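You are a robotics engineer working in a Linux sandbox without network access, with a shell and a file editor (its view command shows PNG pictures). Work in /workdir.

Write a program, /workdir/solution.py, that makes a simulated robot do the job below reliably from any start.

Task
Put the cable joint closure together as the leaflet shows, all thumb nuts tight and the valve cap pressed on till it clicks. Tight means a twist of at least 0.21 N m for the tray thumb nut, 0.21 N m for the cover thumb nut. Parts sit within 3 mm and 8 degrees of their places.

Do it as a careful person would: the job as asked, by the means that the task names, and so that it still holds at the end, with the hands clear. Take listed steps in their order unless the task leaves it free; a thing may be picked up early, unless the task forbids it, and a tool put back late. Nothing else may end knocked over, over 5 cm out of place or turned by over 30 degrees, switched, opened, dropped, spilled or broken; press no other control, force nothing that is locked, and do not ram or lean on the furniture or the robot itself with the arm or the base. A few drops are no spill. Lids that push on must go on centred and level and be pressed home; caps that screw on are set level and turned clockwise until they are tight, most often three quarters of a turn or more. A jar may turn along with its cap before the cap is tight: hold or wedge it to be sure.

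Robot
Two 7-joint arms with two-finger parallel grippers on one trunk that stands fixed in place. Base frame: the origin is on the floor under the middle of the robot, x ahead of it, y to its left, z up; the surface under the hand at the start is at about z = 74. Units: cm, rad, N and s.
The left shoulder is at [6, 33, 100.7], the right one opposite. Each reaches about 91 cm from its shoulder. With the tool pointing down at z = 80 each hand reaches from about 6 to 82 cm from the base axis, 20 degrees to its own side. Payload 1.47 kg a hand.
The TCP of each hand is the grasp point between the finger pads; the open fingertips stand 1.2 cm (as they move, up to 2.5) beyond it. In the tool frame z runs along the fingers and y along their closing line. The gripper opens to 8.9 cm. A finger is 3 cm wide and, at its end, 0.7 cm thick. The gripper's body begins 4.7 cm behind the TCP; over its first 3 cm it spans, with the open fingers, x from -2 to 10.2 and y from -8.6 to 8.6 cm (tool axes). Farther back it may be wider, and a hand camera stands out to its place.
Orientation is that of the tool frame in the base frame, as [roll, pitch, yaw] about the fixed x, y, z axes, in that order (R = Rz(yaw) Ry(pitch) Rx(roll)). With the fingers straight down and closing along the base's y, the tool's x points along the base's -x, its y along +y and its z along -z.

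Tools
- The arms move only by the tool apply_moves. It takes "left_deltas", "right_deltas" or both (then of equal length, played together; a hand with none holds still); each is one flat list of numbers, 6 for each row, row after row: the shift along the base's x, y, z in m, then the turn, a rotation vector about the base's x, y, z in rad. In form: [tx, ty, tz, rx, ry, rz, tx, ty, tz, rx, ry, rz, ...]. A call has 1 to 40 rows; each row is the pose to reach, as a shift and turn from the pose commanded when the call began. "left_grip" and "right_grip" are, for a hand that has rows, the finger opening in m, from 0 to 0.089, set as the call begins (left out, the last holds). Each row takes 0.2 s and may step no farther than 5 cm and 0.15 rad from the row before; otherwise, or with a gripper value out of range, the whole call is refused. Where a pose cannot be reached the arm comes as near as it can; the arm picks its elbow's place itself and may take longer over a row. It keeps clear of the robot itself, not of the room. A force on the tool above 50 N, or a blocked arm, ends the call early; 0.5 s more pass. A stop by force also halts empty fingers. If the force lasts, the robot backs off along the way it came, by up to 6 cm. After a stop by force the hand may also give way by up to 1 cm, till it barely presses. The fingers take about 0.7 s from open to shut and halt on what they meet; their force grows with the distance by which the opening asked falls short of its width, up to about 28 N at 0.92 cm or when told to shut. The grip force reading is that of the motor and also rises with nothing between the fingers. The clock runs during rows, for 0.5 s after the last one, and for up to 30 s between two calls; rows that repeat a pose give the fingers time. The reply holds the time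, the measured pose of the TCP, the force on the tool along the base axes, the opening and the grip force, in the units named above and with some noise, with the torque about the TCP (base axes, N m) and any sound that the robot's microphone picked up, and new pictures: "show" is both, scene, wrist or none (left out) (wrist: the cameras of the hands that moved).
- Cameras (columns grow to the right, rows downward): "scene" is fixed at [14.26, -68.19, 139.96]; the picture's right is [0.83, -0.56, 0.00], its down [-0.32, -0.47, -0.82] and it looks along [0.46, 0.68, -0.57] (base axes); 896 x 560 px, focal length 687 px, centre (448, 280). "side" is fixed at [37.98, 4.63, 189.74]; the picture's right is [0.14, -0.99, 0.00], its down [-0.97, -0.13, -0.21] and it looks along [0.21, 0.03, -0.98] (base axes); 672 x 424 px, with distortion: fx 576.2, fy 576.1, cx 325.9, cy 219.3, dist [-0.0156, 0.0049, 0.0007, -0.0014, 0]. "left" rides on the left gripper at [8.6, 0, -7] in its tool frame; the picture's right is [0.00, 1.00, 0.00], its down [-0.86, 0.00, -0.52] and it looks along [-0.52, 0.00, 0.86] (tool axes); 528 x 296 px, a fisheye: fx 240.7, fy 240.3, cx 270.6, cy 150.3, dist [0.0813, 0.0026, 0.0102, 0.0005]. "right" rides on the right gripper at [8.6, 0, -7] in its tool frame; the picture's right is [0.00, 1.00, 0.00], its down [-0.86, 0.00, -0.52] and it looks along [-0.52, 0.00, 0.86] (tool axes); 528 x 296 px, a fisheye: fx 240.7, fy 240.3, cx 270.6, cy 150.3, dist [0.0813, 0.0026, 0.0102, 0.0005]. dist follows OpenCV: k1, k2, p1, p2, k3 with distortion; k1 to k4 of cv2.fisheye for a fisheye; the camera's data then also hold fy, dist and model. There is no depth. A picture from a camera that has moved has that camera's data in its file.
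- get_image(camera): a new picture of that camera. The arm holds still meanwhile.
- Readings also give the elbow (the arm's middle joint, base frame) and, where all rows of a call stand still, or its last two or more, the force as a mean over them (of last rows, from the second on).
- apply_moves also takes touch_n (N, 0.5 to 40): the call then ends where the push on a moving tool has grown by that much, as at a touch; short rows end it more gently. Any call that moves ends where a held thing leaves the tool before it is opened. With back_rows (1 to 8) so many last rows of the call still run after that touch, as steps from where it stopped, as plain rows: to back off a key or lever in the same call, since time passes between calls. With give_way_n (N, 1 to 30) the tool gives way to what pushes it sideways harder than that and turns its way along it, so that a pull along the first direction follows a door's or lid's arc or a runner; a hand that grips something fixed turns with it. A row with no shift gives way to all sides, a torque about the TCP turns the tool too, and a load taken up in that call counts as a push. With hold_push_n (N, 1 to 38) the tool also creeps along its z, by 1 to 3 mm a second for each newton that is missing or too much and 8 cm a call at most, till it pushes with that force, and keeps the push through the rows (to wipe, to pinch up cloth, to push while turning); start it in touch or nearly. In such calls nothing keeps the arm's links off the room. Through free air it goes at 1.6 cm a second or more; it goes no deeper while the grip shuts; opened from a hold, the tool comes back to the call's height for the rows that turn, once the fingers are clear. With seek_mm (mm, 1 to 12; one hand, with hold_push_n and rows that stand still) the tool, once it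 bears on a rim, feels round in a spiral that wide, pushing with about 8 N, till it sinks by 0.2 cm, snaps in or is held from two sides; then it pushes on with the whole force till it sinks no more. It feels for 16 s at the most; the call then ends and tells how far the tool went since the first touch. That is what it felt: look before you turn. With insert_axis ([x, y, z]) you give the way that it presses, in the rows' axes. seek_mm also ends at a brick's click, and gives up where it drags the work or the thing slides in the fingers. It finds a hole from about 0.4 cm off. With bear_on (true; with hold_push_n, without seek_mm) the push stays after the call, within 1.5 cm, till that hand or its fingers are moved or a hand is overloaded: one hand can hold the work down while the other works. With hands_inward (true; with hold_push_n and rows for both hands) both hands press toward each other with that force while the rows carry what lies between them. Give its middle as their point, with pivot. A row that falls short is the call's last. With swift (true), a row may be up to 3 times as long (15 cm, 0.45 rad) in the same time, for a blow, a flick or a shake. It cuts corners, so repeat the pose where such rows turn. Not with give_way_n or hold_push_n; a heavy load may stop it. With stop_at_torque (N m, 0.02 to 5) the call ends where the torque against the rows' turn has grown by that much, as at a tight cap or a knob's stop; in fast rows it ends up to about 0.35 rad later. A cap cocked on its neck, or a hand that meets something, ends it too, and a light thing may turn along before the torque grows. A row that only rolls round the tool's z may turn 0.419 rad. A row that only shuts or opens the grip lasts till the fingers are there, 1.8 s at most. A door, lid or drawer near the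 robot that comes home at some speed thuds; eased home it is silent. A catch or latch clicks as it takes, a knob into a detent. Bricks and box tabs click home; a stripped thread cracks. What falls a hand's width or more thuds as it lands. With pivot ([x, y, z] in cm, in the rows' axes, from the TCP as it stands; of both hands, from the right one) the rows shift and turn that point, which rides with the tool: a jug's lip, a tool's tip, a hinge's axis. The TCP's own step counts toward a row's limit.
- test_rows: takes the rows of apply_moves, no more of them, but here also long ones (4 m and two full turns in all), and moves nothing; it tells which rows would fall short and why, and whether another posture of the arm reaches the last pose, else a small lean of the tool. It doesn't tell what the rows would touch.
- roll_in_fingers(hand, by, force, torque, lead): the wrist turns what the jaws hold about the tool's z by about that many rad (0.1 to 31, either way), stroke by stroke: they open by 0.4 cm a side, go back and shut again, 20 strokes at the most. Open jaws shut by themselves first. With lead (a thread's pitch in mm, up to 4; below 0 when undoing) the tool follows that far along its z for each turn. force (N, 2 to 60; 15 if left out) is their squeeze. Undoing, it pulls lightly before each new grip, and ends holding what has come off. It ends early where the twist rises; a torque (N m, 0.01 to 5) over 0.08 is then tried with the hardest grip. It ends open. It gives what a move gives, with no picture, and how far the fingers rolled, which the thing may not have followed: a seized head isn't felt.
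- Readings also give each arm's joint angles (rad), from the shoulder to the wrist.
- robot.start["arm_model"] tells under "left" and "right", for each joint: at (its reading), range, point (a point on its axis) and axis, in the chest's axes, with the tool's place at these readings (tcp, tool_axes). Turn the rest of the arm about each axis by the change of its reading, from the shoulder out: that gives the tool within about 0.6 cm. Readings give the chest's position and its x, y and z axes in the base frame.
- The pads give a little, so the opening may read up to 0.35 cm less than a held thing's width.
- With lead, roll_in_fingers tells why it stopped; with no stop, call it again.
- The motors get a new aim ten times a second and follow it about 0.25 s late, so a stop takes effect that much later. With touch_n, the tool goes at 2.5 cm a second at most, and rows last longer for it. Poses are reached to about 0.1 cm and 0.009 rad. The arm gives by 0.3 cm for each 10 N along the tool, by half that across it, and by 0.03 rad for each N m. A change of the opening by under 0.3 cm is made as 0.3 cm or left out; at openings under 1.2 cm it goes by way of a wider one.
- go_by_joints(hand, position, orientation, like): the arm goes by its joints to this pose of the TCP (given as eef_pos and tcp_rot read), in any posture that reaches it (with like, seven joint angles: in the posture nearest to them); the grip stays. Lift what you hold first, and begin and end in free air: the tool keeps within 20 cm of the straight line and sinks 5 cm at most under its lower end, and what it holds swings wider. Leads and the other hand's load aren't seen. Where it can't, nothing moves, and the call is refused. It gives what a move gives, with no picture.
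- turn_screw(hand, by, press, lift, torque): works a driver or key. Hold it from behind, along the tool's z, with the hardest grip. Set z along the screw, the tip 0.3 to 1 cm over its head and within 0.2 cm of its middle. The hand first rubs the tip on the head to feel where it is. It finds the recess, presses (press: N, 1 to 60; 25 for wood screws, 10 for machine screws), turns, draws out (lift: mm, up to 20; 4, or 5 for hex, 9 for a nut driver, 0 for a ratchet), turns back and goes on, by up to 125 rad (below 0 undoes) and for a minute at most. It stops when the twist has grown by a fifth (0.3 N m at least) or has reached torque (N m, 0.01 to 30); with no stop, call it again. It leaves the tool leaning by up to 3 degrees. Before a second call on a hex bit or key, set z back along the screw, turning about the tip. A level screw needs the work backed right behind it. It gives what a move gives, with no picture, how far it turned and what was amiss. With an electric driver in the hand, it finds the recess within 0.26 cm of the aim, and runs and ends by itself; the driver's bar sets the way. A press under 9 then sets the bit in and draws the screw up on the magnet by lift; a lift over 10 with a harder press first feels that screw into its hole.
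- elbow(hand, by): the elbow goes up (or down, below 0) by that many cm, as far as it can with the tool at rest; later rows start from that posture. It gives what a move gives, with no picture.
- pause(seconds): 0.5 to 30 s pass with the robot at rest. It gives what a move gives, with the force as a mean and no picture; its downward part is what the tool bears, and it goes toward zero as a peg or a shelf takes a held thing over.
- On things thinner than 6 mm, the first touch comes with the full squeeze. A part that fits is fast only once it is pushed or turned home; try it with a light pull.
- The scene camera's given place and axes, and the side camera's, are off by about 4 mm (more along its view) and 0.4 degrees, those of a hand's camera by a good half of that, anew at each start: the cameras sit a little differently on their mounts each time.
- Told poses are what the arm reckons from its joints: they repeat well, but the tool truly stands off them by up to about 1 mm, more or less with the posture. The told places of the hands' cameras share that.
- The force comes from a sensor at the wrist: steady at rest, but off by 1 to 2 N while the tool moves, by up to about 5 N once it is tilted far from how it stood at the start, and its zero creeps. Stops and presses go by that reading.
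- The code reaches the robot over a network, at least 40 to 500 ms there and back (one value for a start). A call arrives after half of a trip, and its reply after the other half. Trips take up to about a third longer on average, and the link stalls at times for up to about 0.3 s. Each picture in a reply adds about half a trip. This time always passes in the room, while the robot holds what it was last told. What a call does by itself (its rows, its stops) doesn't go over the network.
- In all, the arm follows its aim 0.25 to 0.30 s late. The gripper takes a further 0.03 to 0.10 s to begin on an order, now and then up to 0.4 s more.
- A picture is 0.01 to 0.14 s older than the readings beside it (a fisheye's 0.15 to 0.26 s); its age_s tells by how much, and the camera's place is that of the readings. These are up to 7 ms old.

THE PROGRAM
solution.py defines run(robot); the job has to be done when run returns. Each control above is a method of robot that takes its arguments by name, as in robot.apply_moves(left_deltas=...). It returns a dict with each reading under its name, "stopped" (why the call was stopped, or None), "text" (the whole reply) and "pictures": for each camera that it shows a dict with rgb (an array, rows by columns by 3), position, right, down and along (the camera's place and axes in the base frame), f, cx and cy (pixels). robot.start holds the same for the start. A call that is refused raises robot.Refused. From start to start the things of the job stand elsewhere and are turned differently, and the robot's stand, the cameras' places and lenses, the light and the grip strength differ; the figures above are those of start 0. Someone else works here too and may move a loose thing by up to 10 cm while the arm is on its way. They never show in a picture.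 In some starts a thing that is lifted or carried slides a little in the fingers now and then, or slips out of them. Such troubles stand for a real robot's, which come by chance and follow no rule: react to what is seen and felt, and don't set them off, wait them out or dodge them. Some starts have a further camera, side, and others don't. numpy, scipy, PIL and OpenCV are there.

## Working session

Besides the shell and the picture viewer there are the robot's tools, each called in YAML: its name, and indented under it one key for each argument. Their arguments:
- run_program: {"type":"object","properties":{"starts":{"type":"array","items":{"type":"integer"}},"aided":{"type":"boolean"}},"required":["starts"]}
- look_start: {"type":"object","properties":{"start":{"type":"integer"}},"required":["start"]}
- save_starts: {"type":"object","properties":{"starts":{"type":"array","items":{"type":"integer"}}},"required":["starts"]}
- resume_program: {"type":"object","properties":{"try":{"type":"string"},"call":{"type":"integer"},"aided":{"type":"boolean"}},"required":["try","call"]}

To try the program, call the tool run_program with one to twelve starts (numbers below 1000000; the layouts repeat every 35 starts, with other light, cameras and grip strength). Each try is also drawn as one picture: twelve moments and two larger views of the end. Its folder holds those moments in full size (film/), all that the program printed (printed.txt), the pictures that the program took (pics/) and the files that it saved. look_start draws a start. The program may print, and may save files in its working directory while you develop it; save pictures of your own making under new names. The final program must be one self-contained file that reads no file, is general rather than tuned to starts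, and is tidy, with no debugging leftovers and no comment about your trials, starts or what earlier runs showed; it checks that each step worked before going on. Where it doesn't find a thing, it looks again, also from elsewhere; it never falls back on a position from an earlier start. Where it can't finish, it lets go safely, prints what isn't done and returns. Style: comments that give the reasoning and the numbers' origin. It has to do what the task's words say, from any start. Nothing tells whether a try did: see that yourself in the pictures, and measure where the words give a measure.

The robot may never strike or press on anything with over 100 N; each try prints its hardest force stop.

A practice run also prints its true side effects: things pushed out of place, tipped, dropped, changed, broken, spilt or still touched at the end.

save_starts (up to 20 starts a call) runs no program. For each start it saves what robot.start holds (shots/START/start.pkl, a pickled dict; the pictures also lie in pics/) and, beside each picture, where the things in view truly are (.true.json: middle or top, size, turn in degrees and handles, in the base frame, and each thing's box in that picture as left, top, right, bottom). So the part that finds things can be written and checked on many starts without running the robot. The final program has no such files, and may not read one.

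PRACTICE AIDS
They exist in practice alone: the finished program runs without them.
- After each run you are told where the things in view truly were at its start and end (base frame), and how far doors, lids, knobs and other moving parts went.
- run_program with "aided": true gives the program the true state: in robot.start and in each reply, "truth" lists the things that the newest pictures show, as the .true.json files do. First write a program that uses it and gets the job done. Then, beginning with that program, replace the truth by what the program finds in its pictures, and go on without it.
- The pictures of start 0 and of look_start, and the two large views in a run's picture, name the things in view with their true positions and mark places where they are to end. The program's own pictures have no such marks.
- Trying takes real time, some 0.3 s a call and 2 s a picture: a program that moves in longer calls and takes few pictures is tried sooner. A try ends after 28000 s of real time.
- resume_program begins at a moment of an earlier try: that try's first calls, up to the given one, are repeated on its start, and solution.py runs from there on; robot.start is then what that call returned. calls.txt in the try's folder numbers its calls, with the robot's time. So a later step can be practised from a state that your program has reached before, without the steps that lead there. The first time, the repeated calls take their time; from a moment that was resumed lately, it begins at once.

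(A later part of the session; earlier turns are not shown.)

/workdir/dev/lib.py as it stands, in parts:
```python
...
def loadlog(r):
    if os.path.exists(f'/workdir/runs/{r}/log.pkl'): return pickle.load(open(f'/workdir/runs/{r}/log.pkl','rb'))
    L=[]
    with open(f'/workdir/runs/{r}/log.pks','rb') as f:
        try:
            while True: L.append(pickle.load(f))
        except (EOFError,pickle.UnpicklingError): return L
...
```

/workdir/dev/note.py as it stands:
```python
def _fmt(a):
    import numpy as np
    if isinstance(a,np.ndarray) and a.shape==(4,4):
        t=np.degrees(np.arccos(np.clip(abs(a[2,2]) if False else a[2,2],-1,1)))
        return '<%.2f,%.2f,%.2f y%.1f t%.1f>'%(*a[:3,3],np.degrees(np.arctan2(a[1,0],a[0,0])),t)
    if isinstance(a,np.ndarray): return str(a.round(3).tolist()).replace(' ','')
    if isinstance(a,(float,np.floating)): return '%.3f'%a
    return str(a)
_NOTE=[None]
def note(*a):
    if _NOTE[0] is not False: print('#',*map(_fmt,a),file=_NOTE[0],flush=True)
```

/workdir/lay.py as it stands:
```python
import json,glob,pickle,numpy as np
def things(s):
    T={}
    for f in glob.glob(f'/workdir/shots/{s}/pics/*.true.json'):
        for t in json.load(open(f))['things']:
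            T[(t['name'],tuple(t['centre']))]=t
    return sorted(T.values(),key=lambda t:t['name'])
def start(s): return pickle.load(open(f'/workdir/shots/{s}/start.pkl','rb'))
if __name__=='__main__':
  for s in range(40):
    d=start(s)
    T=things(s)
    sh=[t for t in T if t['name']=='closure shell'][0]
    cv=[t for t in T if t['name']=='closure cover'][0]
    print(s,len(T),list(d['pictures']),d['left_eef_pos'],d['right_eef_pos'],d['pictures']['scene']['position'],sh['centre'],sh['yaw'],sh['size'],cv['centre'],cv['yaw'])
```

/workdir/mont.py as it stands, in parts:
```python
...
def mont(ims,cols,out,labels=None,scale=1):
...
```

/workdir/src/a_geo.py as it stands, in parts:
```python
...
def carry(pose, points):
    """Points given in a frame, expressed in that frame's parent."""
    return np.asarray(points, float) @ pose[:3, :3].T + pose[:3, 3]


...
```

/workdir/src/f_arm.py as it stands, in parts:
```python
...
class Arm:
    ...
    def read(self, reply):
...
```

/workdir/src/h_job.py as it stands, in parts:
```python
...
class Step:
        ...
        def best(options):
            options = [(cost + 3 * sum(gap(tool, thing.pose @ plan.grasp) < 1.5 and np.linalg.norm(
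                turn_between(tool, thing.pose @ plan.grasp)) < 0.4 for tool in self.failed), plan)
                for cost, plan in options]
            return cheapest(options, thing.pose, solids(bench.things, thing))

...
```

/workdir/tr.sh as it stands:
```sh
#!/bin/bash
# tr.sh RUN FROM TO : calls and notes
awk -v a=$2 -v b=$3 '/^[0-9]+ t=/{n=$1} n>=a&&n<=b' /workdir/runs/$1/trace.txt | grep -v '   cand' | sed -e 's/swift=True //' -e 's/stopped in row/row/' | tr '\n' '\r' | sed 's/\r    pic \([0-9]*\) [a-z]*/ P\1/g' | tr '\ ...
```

View /workdir/runs/008_start1/film.png

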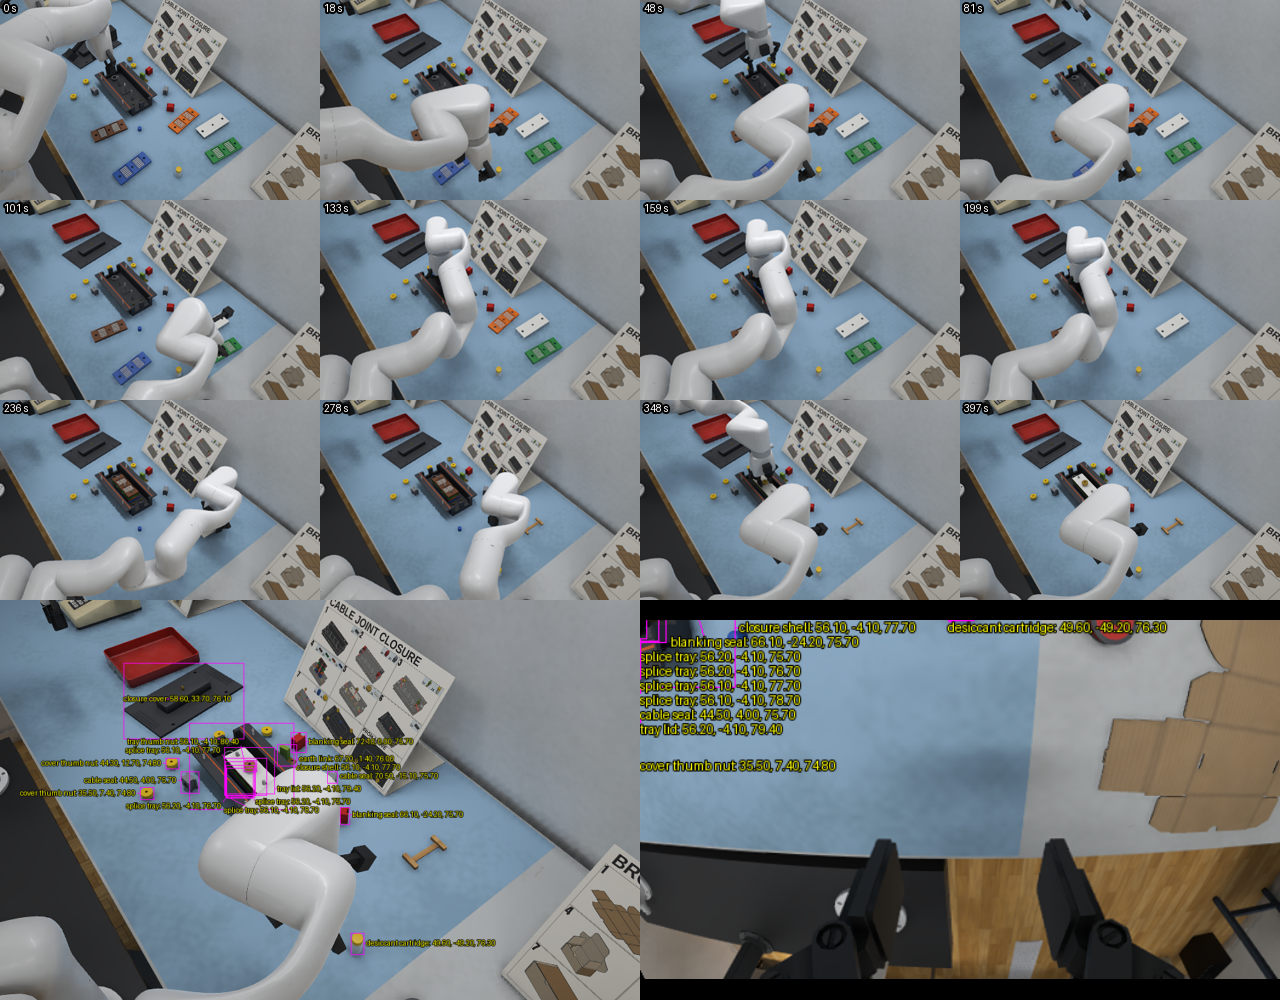

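```bash
cd /workdir && ./tr.sh 008_start2 18 200 210
```

```text
18 t=81.6 left_grip=0.064 left=13x[8.33,35.34,-4.73,-0.0,-0.0,2.65] -> p=[63.85,30.88,87.29] F=[0.4,0.0,0.0] Tz=0.0 w=6.4 g=0.1 q=[0.0,0.5,0.0,1.7,-0.0,1.0,-0.1] P18
# track cover 0.735 <63.96,30.81,74.00 y-5.8 t0.0> [0.107,-0.049,0.0]
19 t=83.8 left=5x[0.11,-0.06,-6.81,-0.0,0.0,-0.0] -> p=[63.94,30.81,80.44] F=[0.2,-0.1,0.0] Tz=0.01 w=6.4 g=0.1 q=[0.0,0.6,0.0,1.8,-0.0,0.8,-0.0] P19
# track cover 0.719 <64.00,30.79,74.00 y-5.7 t0.0> [0.034,-0.022,0.0]
# track cover 0.757 <64.02,30.80,74.02 y-5.8 t0.1> [0.025,0.01,0.02]
20 t=86.6 touch_n=4 left=7x[0.07,-0.01,-3.17,-0.0,0.0,-0.0] -> p=[64.0,30.81,77.34] F=[0.3,0.0,0.2] Tz=0.0 w=6.4 g=0.0 q=[0.0,0.6,0.0,1.8,-0.0,0.8,-0.0]
21 t=88.5 left_grip=0.0 left=1x[0.0,0.0,0.0,-0.0,-0.0,-0.0] -> p=[64.0,30.8,77.37] F=[-0.7,0.0,3.1] Tz=-0.24 w=5.0 g=28.5 q=[0.0,0.6,0.0,1.8,-0.0,0.8,-0.0]
# gripped 0.000 [-0.03,0.005,0.088]
22 t=90.0 left=2x[0.0,-0.0,4.0,-0.0,-0.0,-0.0] -> p=[64.02,30.79,81.28] F=[0.2,-0.1,-3.9] Tz=0.01 w=5.0 g=27.7 q=[0.0,0.5,0.0,1.8,-0.0,0.8,-0.0]
23 t=93.3 left=12x[-8.15,-35.12,7.69,-0.0,0.0,-1.47] -> p=[55.87,-4.34,88.99] F=[0.4,0.0,-3.8] Tz=0.01 w=5.0 g=28.1 q=[0.4,0.6,0.4,1.4,-0.2,1.1,-0.8] P20
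# inhand cover 0.052 [-0.037,0.012,-0.014] [0.0,-0.004,-0.001] 0.522 0.556
24 t=94.9 left=2x[-0.0,0.0,-3.35,0.0,-0.0,0.0] -> p=[55.89,-4.35,85.66] F=[0.4,0.0,-3.5] Tz=0.01 w=5.0 g=27.6 q=[0.4,0.7,0.4,1.5,-0.3,1.0,-0.8]
25 t=97.7 touch_n=4.0 left=7x[-0.01,0.01,-2.8,0.0,-0.0,-0.0] -> p=[55.91,-4.29,83.16] F=[-0.3,-0.2,-2.6] Tz=0.06 w=5.0 g=27.5 q=[0.4,0.7,0.4,1.5,-0.3,1.0,-0.8] !! row 7 (left hand): touch
# touch cover [0.046,0.033,0.01]
26 t=99.9 hold_push_n=10.0 left=6x[0.0,0.0,0.0,0.0,0.0,0.0] -> p=[55.97,-4.38,83.14] F=[-0.4,1.3,6.3] Tz=-0.12 w=5.0 g=27.7 q=[0.4,0.7,0.4,1.5,-0.3,1.0,-0.8]
# pressed cover [0.106,-0.057,-0.01] [-0.4,1.3,6.3]
27 t=101.7 left_grip=0.056 left=1x[0.0,0.0,0.0,0.0,0.0,-0.0] -> p=[55.95,-4.36,83.15] F=[0.1,0.1,-0.2] Tz=0.01 w=5.55 g=0.0 q=[0.4,0.7,0.4,1.5,-0.3,1.0,-0.8]
28 t=103.6 left=5x[-0.02,0.04,7.0,0.0,0.0,-0.0] -> p=[55.87,-4.25,89.57] F=[0.3,-0.2,-0.3] Tz=0.01 w=5.55 g=0.0 q=[0.4,0.6,0.4,1.4,-0.2,1.1,-0.8] P21
# seated cover 0.692 [-0.017,0.048,-0.005]
# PLAN cover thumb nut 0.696 left True 0.700 <67.80,2.49,74.00 y16.7 t0.0> <67.80,2.49,76.93 y-13.3 t180.0> <49.25,4.63,83.43 y30.1 t180.0>
29 t=109.3 left_grip=0.041 left=9x[11.93,6.74,-2.64,0.0,-0.0,1.34] -> p=[67.78,2.48,86.92] F=[0.3,-0.3,0.0] Tz=0.01 w=4.05 g=0.1 q=[0.4,0.9,0.1,1.0,-0.1,1.3,0.3] P22
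# track cover thumb nut 0.815 <67.88,2.43,74.00 y0.0 t0.0> [0.078,-0.062,0.0]
30 t=111.4 left=5x[0.08,-0.06,-6.8,-0.0,-0.0,-0.29] -> p=[67.87,2.4,80.11] F=[0.4,0.0,0.0] Tz=0.01 w=4.05 g=0.0 q=[0.4,1.0,0.1,1.0,-0.1,1.1,-0.0] P23
# track cover thumb nut 0.762 <67.96,2.42,74.00 y-16.7 t0.0> [0.079,-0.014,0.0]
# track cover thumb nut 0.815 <67.92,2.43,73.98 y-16.7 t0.0> [-0.043,0.009,-0.023]
31 t=114.8 touch_n=4 left=9x[0.04,0.0,-3.22,-0.0,-0.0,-0.29] -> p=[67.97,2.37,77.37] F=[0.5,0.1,-0.1] Tz=0.0 w=4.05 g=0.0 q=[0.4,1.0,0.2,1.0,-0.2,1.1,-0.3] !! row 9 (left hand): touch
32 t=116.3 left=2x[-0.05,0.06,7.54,0.0,-0.0,0.0] -> p=[67.87,2.47,84.93] F=[0.5,-0.3,0.1] Tz=0.0 w=4.05 g=0.2 q=[0.4,0.9,0.2,1.0,-0.2,1.2,-0.3]
# SETBACK cover thumb nut the fingers met something on the way in
# PLAN cover thumb nut 0.685 left True 0.700 <67.92,2.43,73.98 y-16.7 t0.0> <67.92,2.43,76.91 y13.3 t180.0> <49.25,4.63,83.43 y30.1 t180.0>
33 t=119.2 left_grip=0.041 left=8x[0.01,-0.01,1.99,0.0,0.0,1.05] -> p=[67.87,2.42,86.96] F=[0.2,-0.3,0.0] Tz=0.0 w=4.05 g=0.0 q=[0.4,0.9,0.0,1.0,-0.0,1.3,0.7] P24
# track cover thumb nut 0.832 <67.90,2.45,73.98 y-16.7 t0.0> [-0.017,0.023,0.0]
34 t=121.5 left=5x[-0.0,0.02,-6.82,-0.0,-0.0,0.0] -> p=[67.9,2.49,80.09] F=[0.3,-0.1,-0.1] Tz=0.0 w=4.05 g=0.1 q=[0.4,1.0,0.0,1.0,-0.0,1.1,0.7] P25
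# track cover thumb nut 0.746 <67.93,2.43,73.98 y-16.7 t0.0> [0.036,-0.022,0.0]
# track cover thumb nut 0.820 <67.89,2.44,73.93 y-0.0 t0.0> [-0.047,0.01,-0.045]
35 t=124.5 touch_n=4 left=9x[-0.01,-0.02,-3.24,-0.0,-0.0,0.29] -> p=[67.87,2.46,76.87] F=[0.1,-0.2,0.2] Tz=-0.01 w=4.05 g=0.1 q=[0.5,1.0,-0.0,1.1,0.0,1.1,1.0]
36 t=126.3 left_grip=0.0 left=1x[0.0,0.0,0.0,-0.0,-0.0,-0.0] -> p=[67.88,2.45,76.9] F=[0.4,-0.2,0.1] Tz=0.0 w=2.73 g=28.0 q=[0.5,1.0,-0.0,1.1,0.0,1.1,1.0]
# gripped 0.030 [-0.007,0.012,0.036]
37 t=127.7 left=2x[0.0,-0.0,4.0,-0.0,-0.0,0.0] -> p=[67.86,2.41,80.88] F=[0.3,0.2,-0.5] Tz=0.03 w=2.73 g=28.4 q=[0.5,1.0,-0.0,1.0,0.0,1.1,1.0]
38 t=130.4 left=9x[-18.63,2.2,8.12,-0.0,-0.0,0.0] -> p=[49.25,4.69,89.06] F=[0.3,-0.1,-0.4] Tz=0.01 w=2.73 g=28.0 q=[0.6,0.2,-0.0,2.0,0.0,0.9,1.1] P26
# inhand cover thumb nut 0.071 [0.059,-0.002,-0.043] [0.0,0.062,-0.0] 0.610 0.755
# track cover 0.739 <55.93,-4.28,79.82 y-89.4 t0.1> [0.062,0.077,0.017]
# stud [-0.023,-0.02,0.0] 0.513
39 t=132.1 left=2x[-0.03,-0.0,-3.75,-0.0,-0.0,0.01] -> p=[49.21,4.69,85.36] F=[0.7,-0.1,-0.4] Tz=0.01 w=2.73 g=28.2 q=[0.6,0.3,-0.0,2.0,0.0,0.8,1.1]
40 t=134.1 touch_n=4.0 left=5x[0.0,-0.01,-2.13,-0.0,0.0,-0.0] -> p=[49.21,4.64,84.02] F=[0.7,-0.4,0.4] Tz=0.03 w=2.73 g=27.8 q=[0.6,0.3,-0.0,2.0,0.0,0.8,1.1] !! row 5 (left hand): touch
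# touch cover thumb nut [-0.007,-0.006,0.55]
41 t=137.8 hold_push_n=4 left=14x[0.0,0.0,0.0,-0.01,0.0,2.47] -> p=[49.17,4.66,83.92] F=[-1.3,1.2,4.1] Tz=0.03 w=2.73 g=27.6 q=[0.0,0.4,0.6,2.0,-0.3,0.8,-2.5]
42 t=142.3 left_grip=0.037 left=14x[0.0,0.0,0.0,0.01,-0.0,-1.08] -> p=[49.16,4.63,83.76] F=[0.7,-0.3,0.1] Tz=0.0 w=3.73 g=0.0 q=[0.7,0.3,-0.2,2.0,0.1,0.8,2.5]
43 t=147.9 stop_at_torque=0.1 left_grip=0.0225 left=14x[0.0,-0.0,-0.08,-0.01,0.0,1.13] -> p=[49.18,4.66,83.63] F=[1.3,0.5,0.0] Tz=0.02 w=2.73 g=16.1 q=[0.0,0.4,0.6,2.0,-0.3,0.8,-2.4]
44 t=151.9 left_grip=0.037 left=14x[0.0,0.0,0.0,0.01,-0.0,-1.14] -> p=[49.25,4.66,83.68] F=[0.3,-0.2,-0.1] Tz=0.01 w=3.75 g=0.0 q=[0.7,0.3,-0.1,2.0,0.1,0.8,2.4]
45 t=156.4 stop_at_torque=0.1 left_grip=0.0225 left=14x[0.0,-0.0,-0.08,-0.01,0.0,1.14] -> p=[49.21,4.65,83.56] F=[0.8,0.1,0.2] Tz=0.01 w=2.75 g=16.3 q=[0.0,0.4,0.6,2.0,-0.3,0.8,-2.5]
46 t=160.4 left_grip=0.037 left=14x[0.0,0.0,0.0,0.01,-0.0,-1.13] -> p=[49.18,4.66,83.65] F=[0.4,-0.1,0.0] Tz=0.0 w=3.67 g=0.0 q=[0.7,0.3,-0.2,2.0,0.1,0.8,2.5]
47 t=164.8 stop_at_torque=0.1 left_grip=0.0225 left=14x[0.0,-0.0,-0.08,-0.01,0.0,1.13] -> p=[49.19,4.66,83.56] F=[1.1,0.2,0.1] Tz=0.02 w=2.8 g=17.0 q=[0.0,0.4,0.6,2.0,-0.3,0.8,-2.5]
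48 t=168.9 left_grip=0.037 left=14x[0.0,0.0,0.0,0.01,-0.0,-1.13] -> p=[49.18,4.65,83.56] F=[0.8,-0.1,0.2] Tz=0.0 w=3.67 g=0.1 q=[0.7,0.3,-0.2,2.0,0.1,0.8,2.5]
49 t=173.8 stop_at_torque=0.1 left_grip=0.0225 left=14x[0.0,-0.0,-0.08,-0.01,0.01,1.13] -> p=[49.19,4.66,83.47] F=[0.9,-0.3,0.1] Tz=0.04 w=2.8 g=17.0 q=[0.0,0.4,0.6,2.0,-0.3,0.8,-2.4]
50 t=177.7 left_grip=0.037 left=14x[0.0,0.0,0.0,0.01,-0.01,-1.14] -> p=[49.15,4.66,83.42] F=[0.1,0.1,-0.3] Tz=0.01 w=3.67 g=0.1 q=[0.8,0.3,-0.2,2.0,0.1,0.8,2.4]
51 t=182.2 stop_at_torque=0.1 left_grip=0.0225 left=14x[0.0,-0.0,-0.08,-0.01,0.0,1.13] -> p=[49.17,4.66,83.37] F=[0.6,0.1,0.2] Tz=0.04 w=2.75 g=15.8 q=[0.0,0.4,0.6,2.0,-0.3,0.8,-2.4]
52 t=186.1 left_grip=0.037 left=14x[0.0,0.0,0.0,0.01,-0.0,-1.15] -> p=[49.22,4.66,83.38] F=[0.7,-0.2,0.0] Tz=0.0 w=3.67 g=0.1 q=[0.7,0.3,-0.2,2.0,0.1,0.8,2.4]
53 t=190.3 stop_at_torque=0.1 left_grip=0.0225 left=14x[0.0,-0.0,-0.08,-0.01,0.0,1.14] -> p=[49.16,4.66,83.25] F=[0.5,0.0,0.2] Tz=0.02 w=2.67 g=17.0 q=[0.0,0.4,0.6,2.0,-0.3,0.8,-2.4]
54 t=194.3 left_grip=0.037 left=14x[0.0,0.0,0.0,0.01,-0.0,-1.13] -> p=[49.18,4.61,83.29] F=[0.6,-0.5,0.2] Tz=0.01 w=3.73 g=0.0 q=[0.8,0.3,-0.2,2.0,0.1,0.8,2.4]
55 t=198.1 stop_at_torque=0.1 left_grip=0.0225 left=14x[0.0,-0.0,-0.08,-0.01,0.0,1.14] -> p=[49.16,4.56,83.17] F=[0.8,-2.4,0.1] Tz=-0.11 w=2.73 g=15.6 q=[0.3,0.3,0.3,2.0,-0.1,0.8,-0.6] !! row 11 (left hand): th
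56 t=200.0 left_grip=0.037 left=3x[0.0,0.0,0.0,-0.0,0.0,0.57] -> p=[49.18,4.66,83.26] F=[0.6,-0.3,0.1] Tz=-0.01 w=3.73 g=0.0 q=[0.4,0.3,0.2,2.0,-0.1,0.8,-0.0]
57 t=202.6 stop_at_torque=0.294 left_grip=0.0 left=35x[0.0,0.0,0.0,0.02,-0.01,-2.0] -> p=[49.16,4.65,83.25] F=[1.9,-1.1,0.1] Tz=-0.18 w=2.73 g=28.1 q=[0.4,0.3,0.2,2.0,-0.1,0.8,-0.2] !! row 5 (left hand): the to
# twist -0.170
58 t=204.0 left_grip=0.033 left=1x[0.0,0.0,0.0,0.0,0.0,0.0] -> p=[49.15,4.65,83.24] F=[0.7,-0.5,0.0] Tz=0.01 w=3.33 g=0.1 q=[0.4,0.3,0.2,2.0,-0.1,0.8,-0.2]
59 t=206.1 left=5x[-0.04,0.04,7.0,0.0,0.0,0.0] -> p=[49.12,4.7,90.25] F=[0.9,-0.4,-0.1] Tz=0.0 w=3.33 g=0.1 q=[0.3,0.2,0.3,2.0,-0.1,1.0,-0.2] P27
# track cover 0.825 <55.85,-4.26,79.80 y-89.3 t0.1> [-0.074,0.018,-0.02]
# stud [0.0,0.0,0.0] 0.000
# seated cover thumb nut 0.801 [-0.001,0.041,-0.004]
# PLAN valve cap 1.198 right True 0.700 <77.72,-28.08,74.00 y0.0 t0.0> <77.72,-28.08,76.85 y0.0 t180.0> <55.85,-4.25,85.65 y30.7 t179.9>
60 t=212.0 left=10x[-11.12,45.3,7.75,0.0,0.01,0.85] -> p=[38.07,49.95,98.0] F=[0.7,-0.5,0.1] Tz=0.01 w=3.33 g=0.0 q=[-0.2,-0.4,-0.3,2.4,-0.1,1.1,-0.4]
61 t=215.8 right_grip=0.03 right=12x[39.73,21.94,-11.17,0.0,-0.04,0.0] -> p=[77.76,-28.1,86.9] F=[0.0,0.2,0.2] Tz=0.0 w=2.95 g=0.0 q=[3.0,-1.1,-2.5,0.7,-0.6,1.4,0.2] P28
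# track valve cap 0.788 <77.75,-28.13,74.00 y0.0 t0.0> [0.028,-0.056,0.0]
62 t=218.0 right=5x[0.02,-0.05,-6.82,-0.0,0.04,0.0] -> p=[77.72,-28.16,80.06] F=[-0.1,0.4,0.4] Tz=0.0 w=2.95 g=0.1 q=[3.0,-1.3,-2.5,0.6,-0.6,1.4,0.2] P29
# track valve cap 0.704 <77.69,-28.08,74.00 y0.1 t0.0> [-0.062,0.058,0.0]
# track valve cap 0.776 <77.73,-28.11,74.03 y24.9 t0.0> [0.041,-0.033,0.03]
63 t=221.3 touch_n=4 right=10x[-0.01,0.03,-3.17,0.0,0.0,0.43] -> p=[77.73,-28.06,76.84] F=[-0.6,0.7,-0.1] Tz=0.0 w=2.95 g=0.0 q=[3.0,-1.3,-2.4,0.6,-0.7,1.3,-0.2]
64 t=222.7 right_grip=0.0 right=1x[0.0,0.0,0.0,0.0,0.0,-0.0] -> p=[77.74,-28.09,76.88] F=[-0.2,0.4,0.4] Tz=0.0 w=1.55 g=27.9 q=[3.0,-1.3,-2.4,0.6,-0.7,1.3,-0.2]
# gripped -0.050 [0.012,0.019,0.001]
65 t=224.3 right=2x[-0.0,0.01,4.0,0.0,0.0,0.0] -> p=[77.69,-28.02,80.91] F=[-0.2,0.0,0.0] Tz=-0.01 w=1.55 g=27.8 q=[3.0,-1.3,-2.4,0.6,-0.7,1.4,-0.2]
66 t=227.5 right=11x[-21.85,23.83,8.12,-0.0,-0.0,0.1] -> p=[55.89,-4.23,89.0] F=[0.1,0.3,0.1] Tz=0.01 w=1.55 g=27.9 q=[2.8,-0.7,-2.1,1.7,-0.7,1.2,0.4] P30
# inhand valve cap 0.040 [0.013,-0.008,-0.038] [-0.0,0.007,0.0] 0.302 0.310
# track cover 0.733 <55.89,-4.34,79.81 y-89.5 t0.1> [0.037,-0.08,0.014]
67 t=228.9 right=1x[0.03,-0.09,-1.24,0.0,-0.0,-0.01] -> p=[55.94,-4.34,87.72] F=[-0.1,0.3,0.3] Tz=0.01 w=1.55 g=27.9 q=[2.8,-0.7,-2.1,1.7,-0.7,1.1,0.4]
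68 t=231.3 touch_n=4.0 right=6x[-0.01,0.01,-2.39,-0.0,0.0,-0.0] -> p=[55.89,-4.31,85.9] F=[0.2,0.0,0.8] Tz=0.0 w=1.55 g=28.7 q=[2.8,-0.7,-2.1,1.7,-0.7,1.1,0.4] !! row 6 (right hand): touch
# touch valve cap [-0.009,0.012,0.239]
69 t=233.4 hold_push_n=26.0 right=6x[0.0,0.0,0.0,-0.0,0.0,-0.0] -> p=[55.99,-4.24,85.44] F=[-8.8,-7.7,26.2] Tz=0.0 w=1.55 g=27.7 q=[2.9,-0.8,-2.1,1.7,-0.7,1.1,0.4] !! heard: snap
# pressed valve cap [0.091,0.082,-0.221] [-8.8,-7.7,26.2]
70 t=235.3 right_grip=0.022 right=1x[0.0,0.0,0.0,-0.0,0.0,0.0] -> p=[55.99,-4.24,85.45] F=[-0.1,0.3,0.5] Tz=0.01 w=2.25 g=0.1 q=[2.8,-0.8,-2.1,1.7,-0.7,1.1,0.4]
71 t=237.3 right=5x[-0.05,-0.02,7.0,-0.0,0.0,-0.0] -> p=[55.85,-4.36,90.98] F=[-0.1,0.3,0.3] Tz=0.0 w=2.25 g=0.0 q=[2.8,-0.7,-2.0,1.6,-0.7,1.2,0.4] P31
# track cover 0.748 <55.85,-4.34,79.81 y-89.5 t0.1> [-0.035,0.001,-0.003]
# seated valve cap 0.714 [-0.011,0.001,0.181]
72 t=240.7 right=11x[-17.85,-45.64,7.02,-0.0,-0.0,-0.54] -> p=[37.97,-49.99,97.93] F=[0.1,0.6,0.2] Tz=0.01 w=2.25 g=0.0 q=[0.8,-0.9,-1.0,2.3,-0.7,1.4,0.2]
# END 240.700 477.812
```

```bash
cd /workdir && cat mont.py; python3 - <<'E'
from lay import *
for t in things(3): print(t)
d=start(3); print(d.keys()); print({k:(v if k!='rgb' else v.shape) for k,v in d['pictures']['scene'].items()})
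E
ls v | head -100
```

```text
import cv2,sys,numpy as np
def mont(ims,cols,out,labels=None,scale=1):
    ims=[cv2.resize(i,None,fx=scale,fy=scale,interpolation=cv2.INTER_AREA if scale<1 else cv2.INTER_CUBIC) if scale!=1 else i.copy() for i in ims]
    h=max(i.shape[0] for i in ims);w=max(i.shape[1] for i in ims)
    rows=(len(ims)+cols-1)//cols
    M=np.zeros((rows*h,cols*w,3),np.uint8)
    for k,i in enumerate(ims):
        if i.ndim==2: i=cv2.cvtColor(i,cv2.COLOR_GRAY2BGR)
        if labels: cv2.putText(i,str(labels[k]),(4,16),0,0.55,(0,0,255),2)
        M[k//cols*h:k//cols*h+i.shape[0],k%cols*w:k%cols*w+i.shape[1]]=i
    cv2.imwrite(out,M)
{'name': 'blanking seal', 'centre': [86.3, -19.8, 75.7], 'size': [2.0, 3.2, 3.3], 'yaw': -15.0, 'tilt': 0, 'foot_top_z': [74.0, 77.3]}
{'name': 'blanking seal', 'centre': [43.2, 2.1, 75.7], 'size': [2.0, 3.2, 3.3], 'yaw': -86.0, 'tilt': 0, 'foot_top_z': [74.0, 77.3], 'box': [8, 31, 44, 64]}
{'name': 'cable seal', 'centre': [35.4, 23.6, 75.7], 'size': [2.0, 3.2, 3.3], 'yaw': 54.0, 'tilt': 0, 'foot_top_z': [74.0, 77.3], 'box': [106, -57, 149, -12]}
{'name': 'cable seal', 'centre': [40.7, 17.7, 75.7], 'size': [2.0, 3.2, 3.3], 'yaw': 126.0, 'tilt': 0, 'foot_top_z': [74.0, 77.3], 'box': [74, -6, 118, 33]}
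{'name': 'closure cover', 'centre': [61.5, 39.5, 76.1], 'size': [28.0, 16.0, 4.3], 'yaw': 0.0, 'tilt': 0, 'foot_top_z': [74.0, 78.3], 'box': [194, 50, 318, 207]}
{'name': 'closure shell', 'centre': [56.0, 6.0, 77.7], 'size': [27.0, 16.0, 7.5], 'yaw': -90.0, 'tilt': 0, 'foot_top_z': [74.0, 81.5], 'box': [-19, 64, 144, 173]}
{'name': 'cover thumb nut', 'centre': [39.0, 31.0, 74.8], 'size': [2.8, 2.8, 1.6], 'yaw': -22.0, 'tilt': 0, 'foot_top_z': [74.0, 75.6], 'box': [173, -27, 200, 0]}
{'name': 'cover thumb nut', 'centre': [68.6, 11.5, 74.8], 'size': [2.8, 2.8, 1.6], 'yaw': 40.0, 'tilt': 0, 'foot_top_z': [74.0, 75.6], 'box': [106, 171, 121, 184]}
{'name': 'desiccant cartridge', 'centre': [49.9, -11.5, 76.3], 'size': [2.0, 2.0, 4.6], 'yaw': 123.0, 'tilt': 0, 'foot_top_z': [74.0, 78.6], 'box': [-22, 92, -10, 106]}
{'name': 'earth link', 'centre': [55.4, -16.8, 76.0], 'size': [1.4, 5.8, 4.0], 'yaw': 10.0, 'tilt': 0, 'foot_top_z': [74.0, 78.0], 'box': [-21, 111, 6, 129]}
{'name': 'splice tray', 'centre': [42.9, -23.8, 74.5], 'size': [14.0, 5.4, 1.0], 'yaw': -5.0, 'tilt': 0, 'foot_top_z': [74.0, 75.0], 'box': [-36, 68, -20, 100]}
{'name': 'splice tray', 'centre': [71.2, -23.9, 74.5], 'size': [14.0, 5.4, 1.0], 'yaw': -6.0, 'tilt': 0, 'foot_top_z': [74.0, 75.0], 'box': [-9, 152, 29, 202]}
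{'name': 'splice tray', 'centre': [45.2, -38.3, 74.5], 'size': [14.0, 5.4, 1.0], 'yaw': 21.0, 'tilt': 0, 'foot_top_z': [74.0, 75.0]}
{'name': 'splice tray', 'centre': [38.5, -8.3, 74.5], 'size': [14.0, 5.4, 1.0], 'yaw': 122.0, 'tilt': 0, 'foot_top_z': [74.0, 75.0], 'box': [-33, -23, 23, 72]}
{'name': 'tray lid', 'centre': [70.4, -37.6, 75.2], 'size': [14.0, 5.4, 0.4], 'yaw': 21.0, 'tilt': 0, 'foot_top_z': [75.0, 75.4], 'box': [-39, 150, -1, 197]}
{'name': 'tray thumb nut', 'centre': [71.5, 20.6, 74.8], 'size': [2.8, 2.8, 1.6], 'yaw': -136.0, 'tilt': 0, 'foot_top_z': [74.0, 75.6], 'box': [151, 182, 164, 196]}
dict_keys(['stopped', 'text', 'time_s', 'left_eef_pos', 'left_tcp_rot', 'left_contact_force', 'left_wrist_torque', 'left_width', 'left_finger_force', 'left_joint angles', 'left_elbow', 'right_eef_pos', 'right_tcp_rot', 'right_contact_force', 'right_wrist_torque', 'right_width', 'right_finger_force', 'right_joint angles', 'right_elbow', 'chest position', 'chest axes', 'pictures', 'arm_model'])
{'position': array([ 21.12, -67.11, 158.04]), 'right': array([ 0.8412, -0.5407,  0.    ]), 'down': array([-0.4111, -0.6396, -0.6496]), 'along': array([ 0.3512,  0.5465, -0.7603]), 'f': 654.7, 'cx': 448.0, 'cy': 280.0, 'age_s': 0.093, 'rgb': (560, 896, 3)}
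a.png
b.png
m0.png
m1.png
```

```bash
cd /workdir && grep -h "search leaflet" -A4 runs/008_start0/trace.txt | head; cat > /tmp/lf.py <<'E'
exec(open('/workdir/dev/lib.py').read())
from lay import *
def proj(p,P):
    d=P-np.array(p['position']); return np.c_[d@p['right']/(d@p['along'])*p['f']+p['cx'], d@p['down']/(d@p['along'])*p['f']+p['cy']]
L=loadlog('008_start0'); pose=[t[1] for t in L[-1]['things'] if t[0]=='leaflet'][0]
W,H=630,455
cor=carry(pose,[(15.25,21.15,26.5),(15.25,-21.15,26.5),(0,-21.15,.2),(0,21.15,.2)])
p=start(0)['pictures']['scene']; Hm=cv2.getPerspectiveTransform(np.float32(proj(p,cor)),np.float32([(0,0),(W,0),(W,H),(0,H)]))
ref=cv2.warpPerspective(p['rgb'][...,::-1].copy(),Hm,(W,H),flags=cv2.INTER_CUBIC)
sift=cv2.SIFT_create(); k0,d0=sift.detectAndCompute(ref,None)
ims=[];lab=[]
for s in range(35):
    p=start(s)['pictures']['scene']; best=None
    for dy in (-20,0,20):
        c=cor+(0,dy,0); Hs=cv2.getPerspectiveTransform(np.float32(proj(p,c)),np.float32([(0,0),(W,0),(W,H),(0,H)])+np.float32((400,300)))
        big=cv2.warpPerspective(p['rgb'][...,::-1].copy(),Hs,(W+800,H+600),flags=cv2.INTER_CUBIC)
        k,d=sift.detectAndCompute(big,None)
        m=[a for a,b in cv2.BFMatcher().knnMatch(d,d0,2) if a.distance<.8*b.distance]
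        if len(m)<6: continue
        G,inl=cv2.findHomography(np.float32([k[a.queryIdx].pt for a in m]),np.float32([k0[a.trainIdx].pt for a in m]),cv2.RANSAC,5)
        if G is not None and (best is None or inl.sum()>best[0]): best=(inl.sum(),G@Hs)
    ims.append(cv2.warpPerspective(p['rgb'][...,::-1].copy(),best[1],(W,H),flags=cv2.INTER_CUBIC)); lab.append(f'{s} n{best[0]}')
pickle.dump((ims,lab),open('/tmp/lf.pkl','wb'))
mont([i[40:330] for i in ims[:18]],3,'/workdir/v/a.png',lab[:18],0.8)
mont([i[40:330] for i in ims[18:]],3,'/workdir/v/b.png',lab[18:],0.8)
E
python3 /tmp/lf.py
```

```text
# search leaflet
#    cand colourless 0.706 <83.58,11.23,74.00 y-0.0 t0.0> 3.000
#    cand colourless 0.499 <79.20,-41.98,74.00 y-90.0 t0.0> 3.000
#    cand colourless 0.321 <78.27,-67.61,74.00 y45.2 t0.0> 3.000
#    cand colourless 0.255 <49.06,24.73,74.00 y0.8 t0.0> -0.157
```

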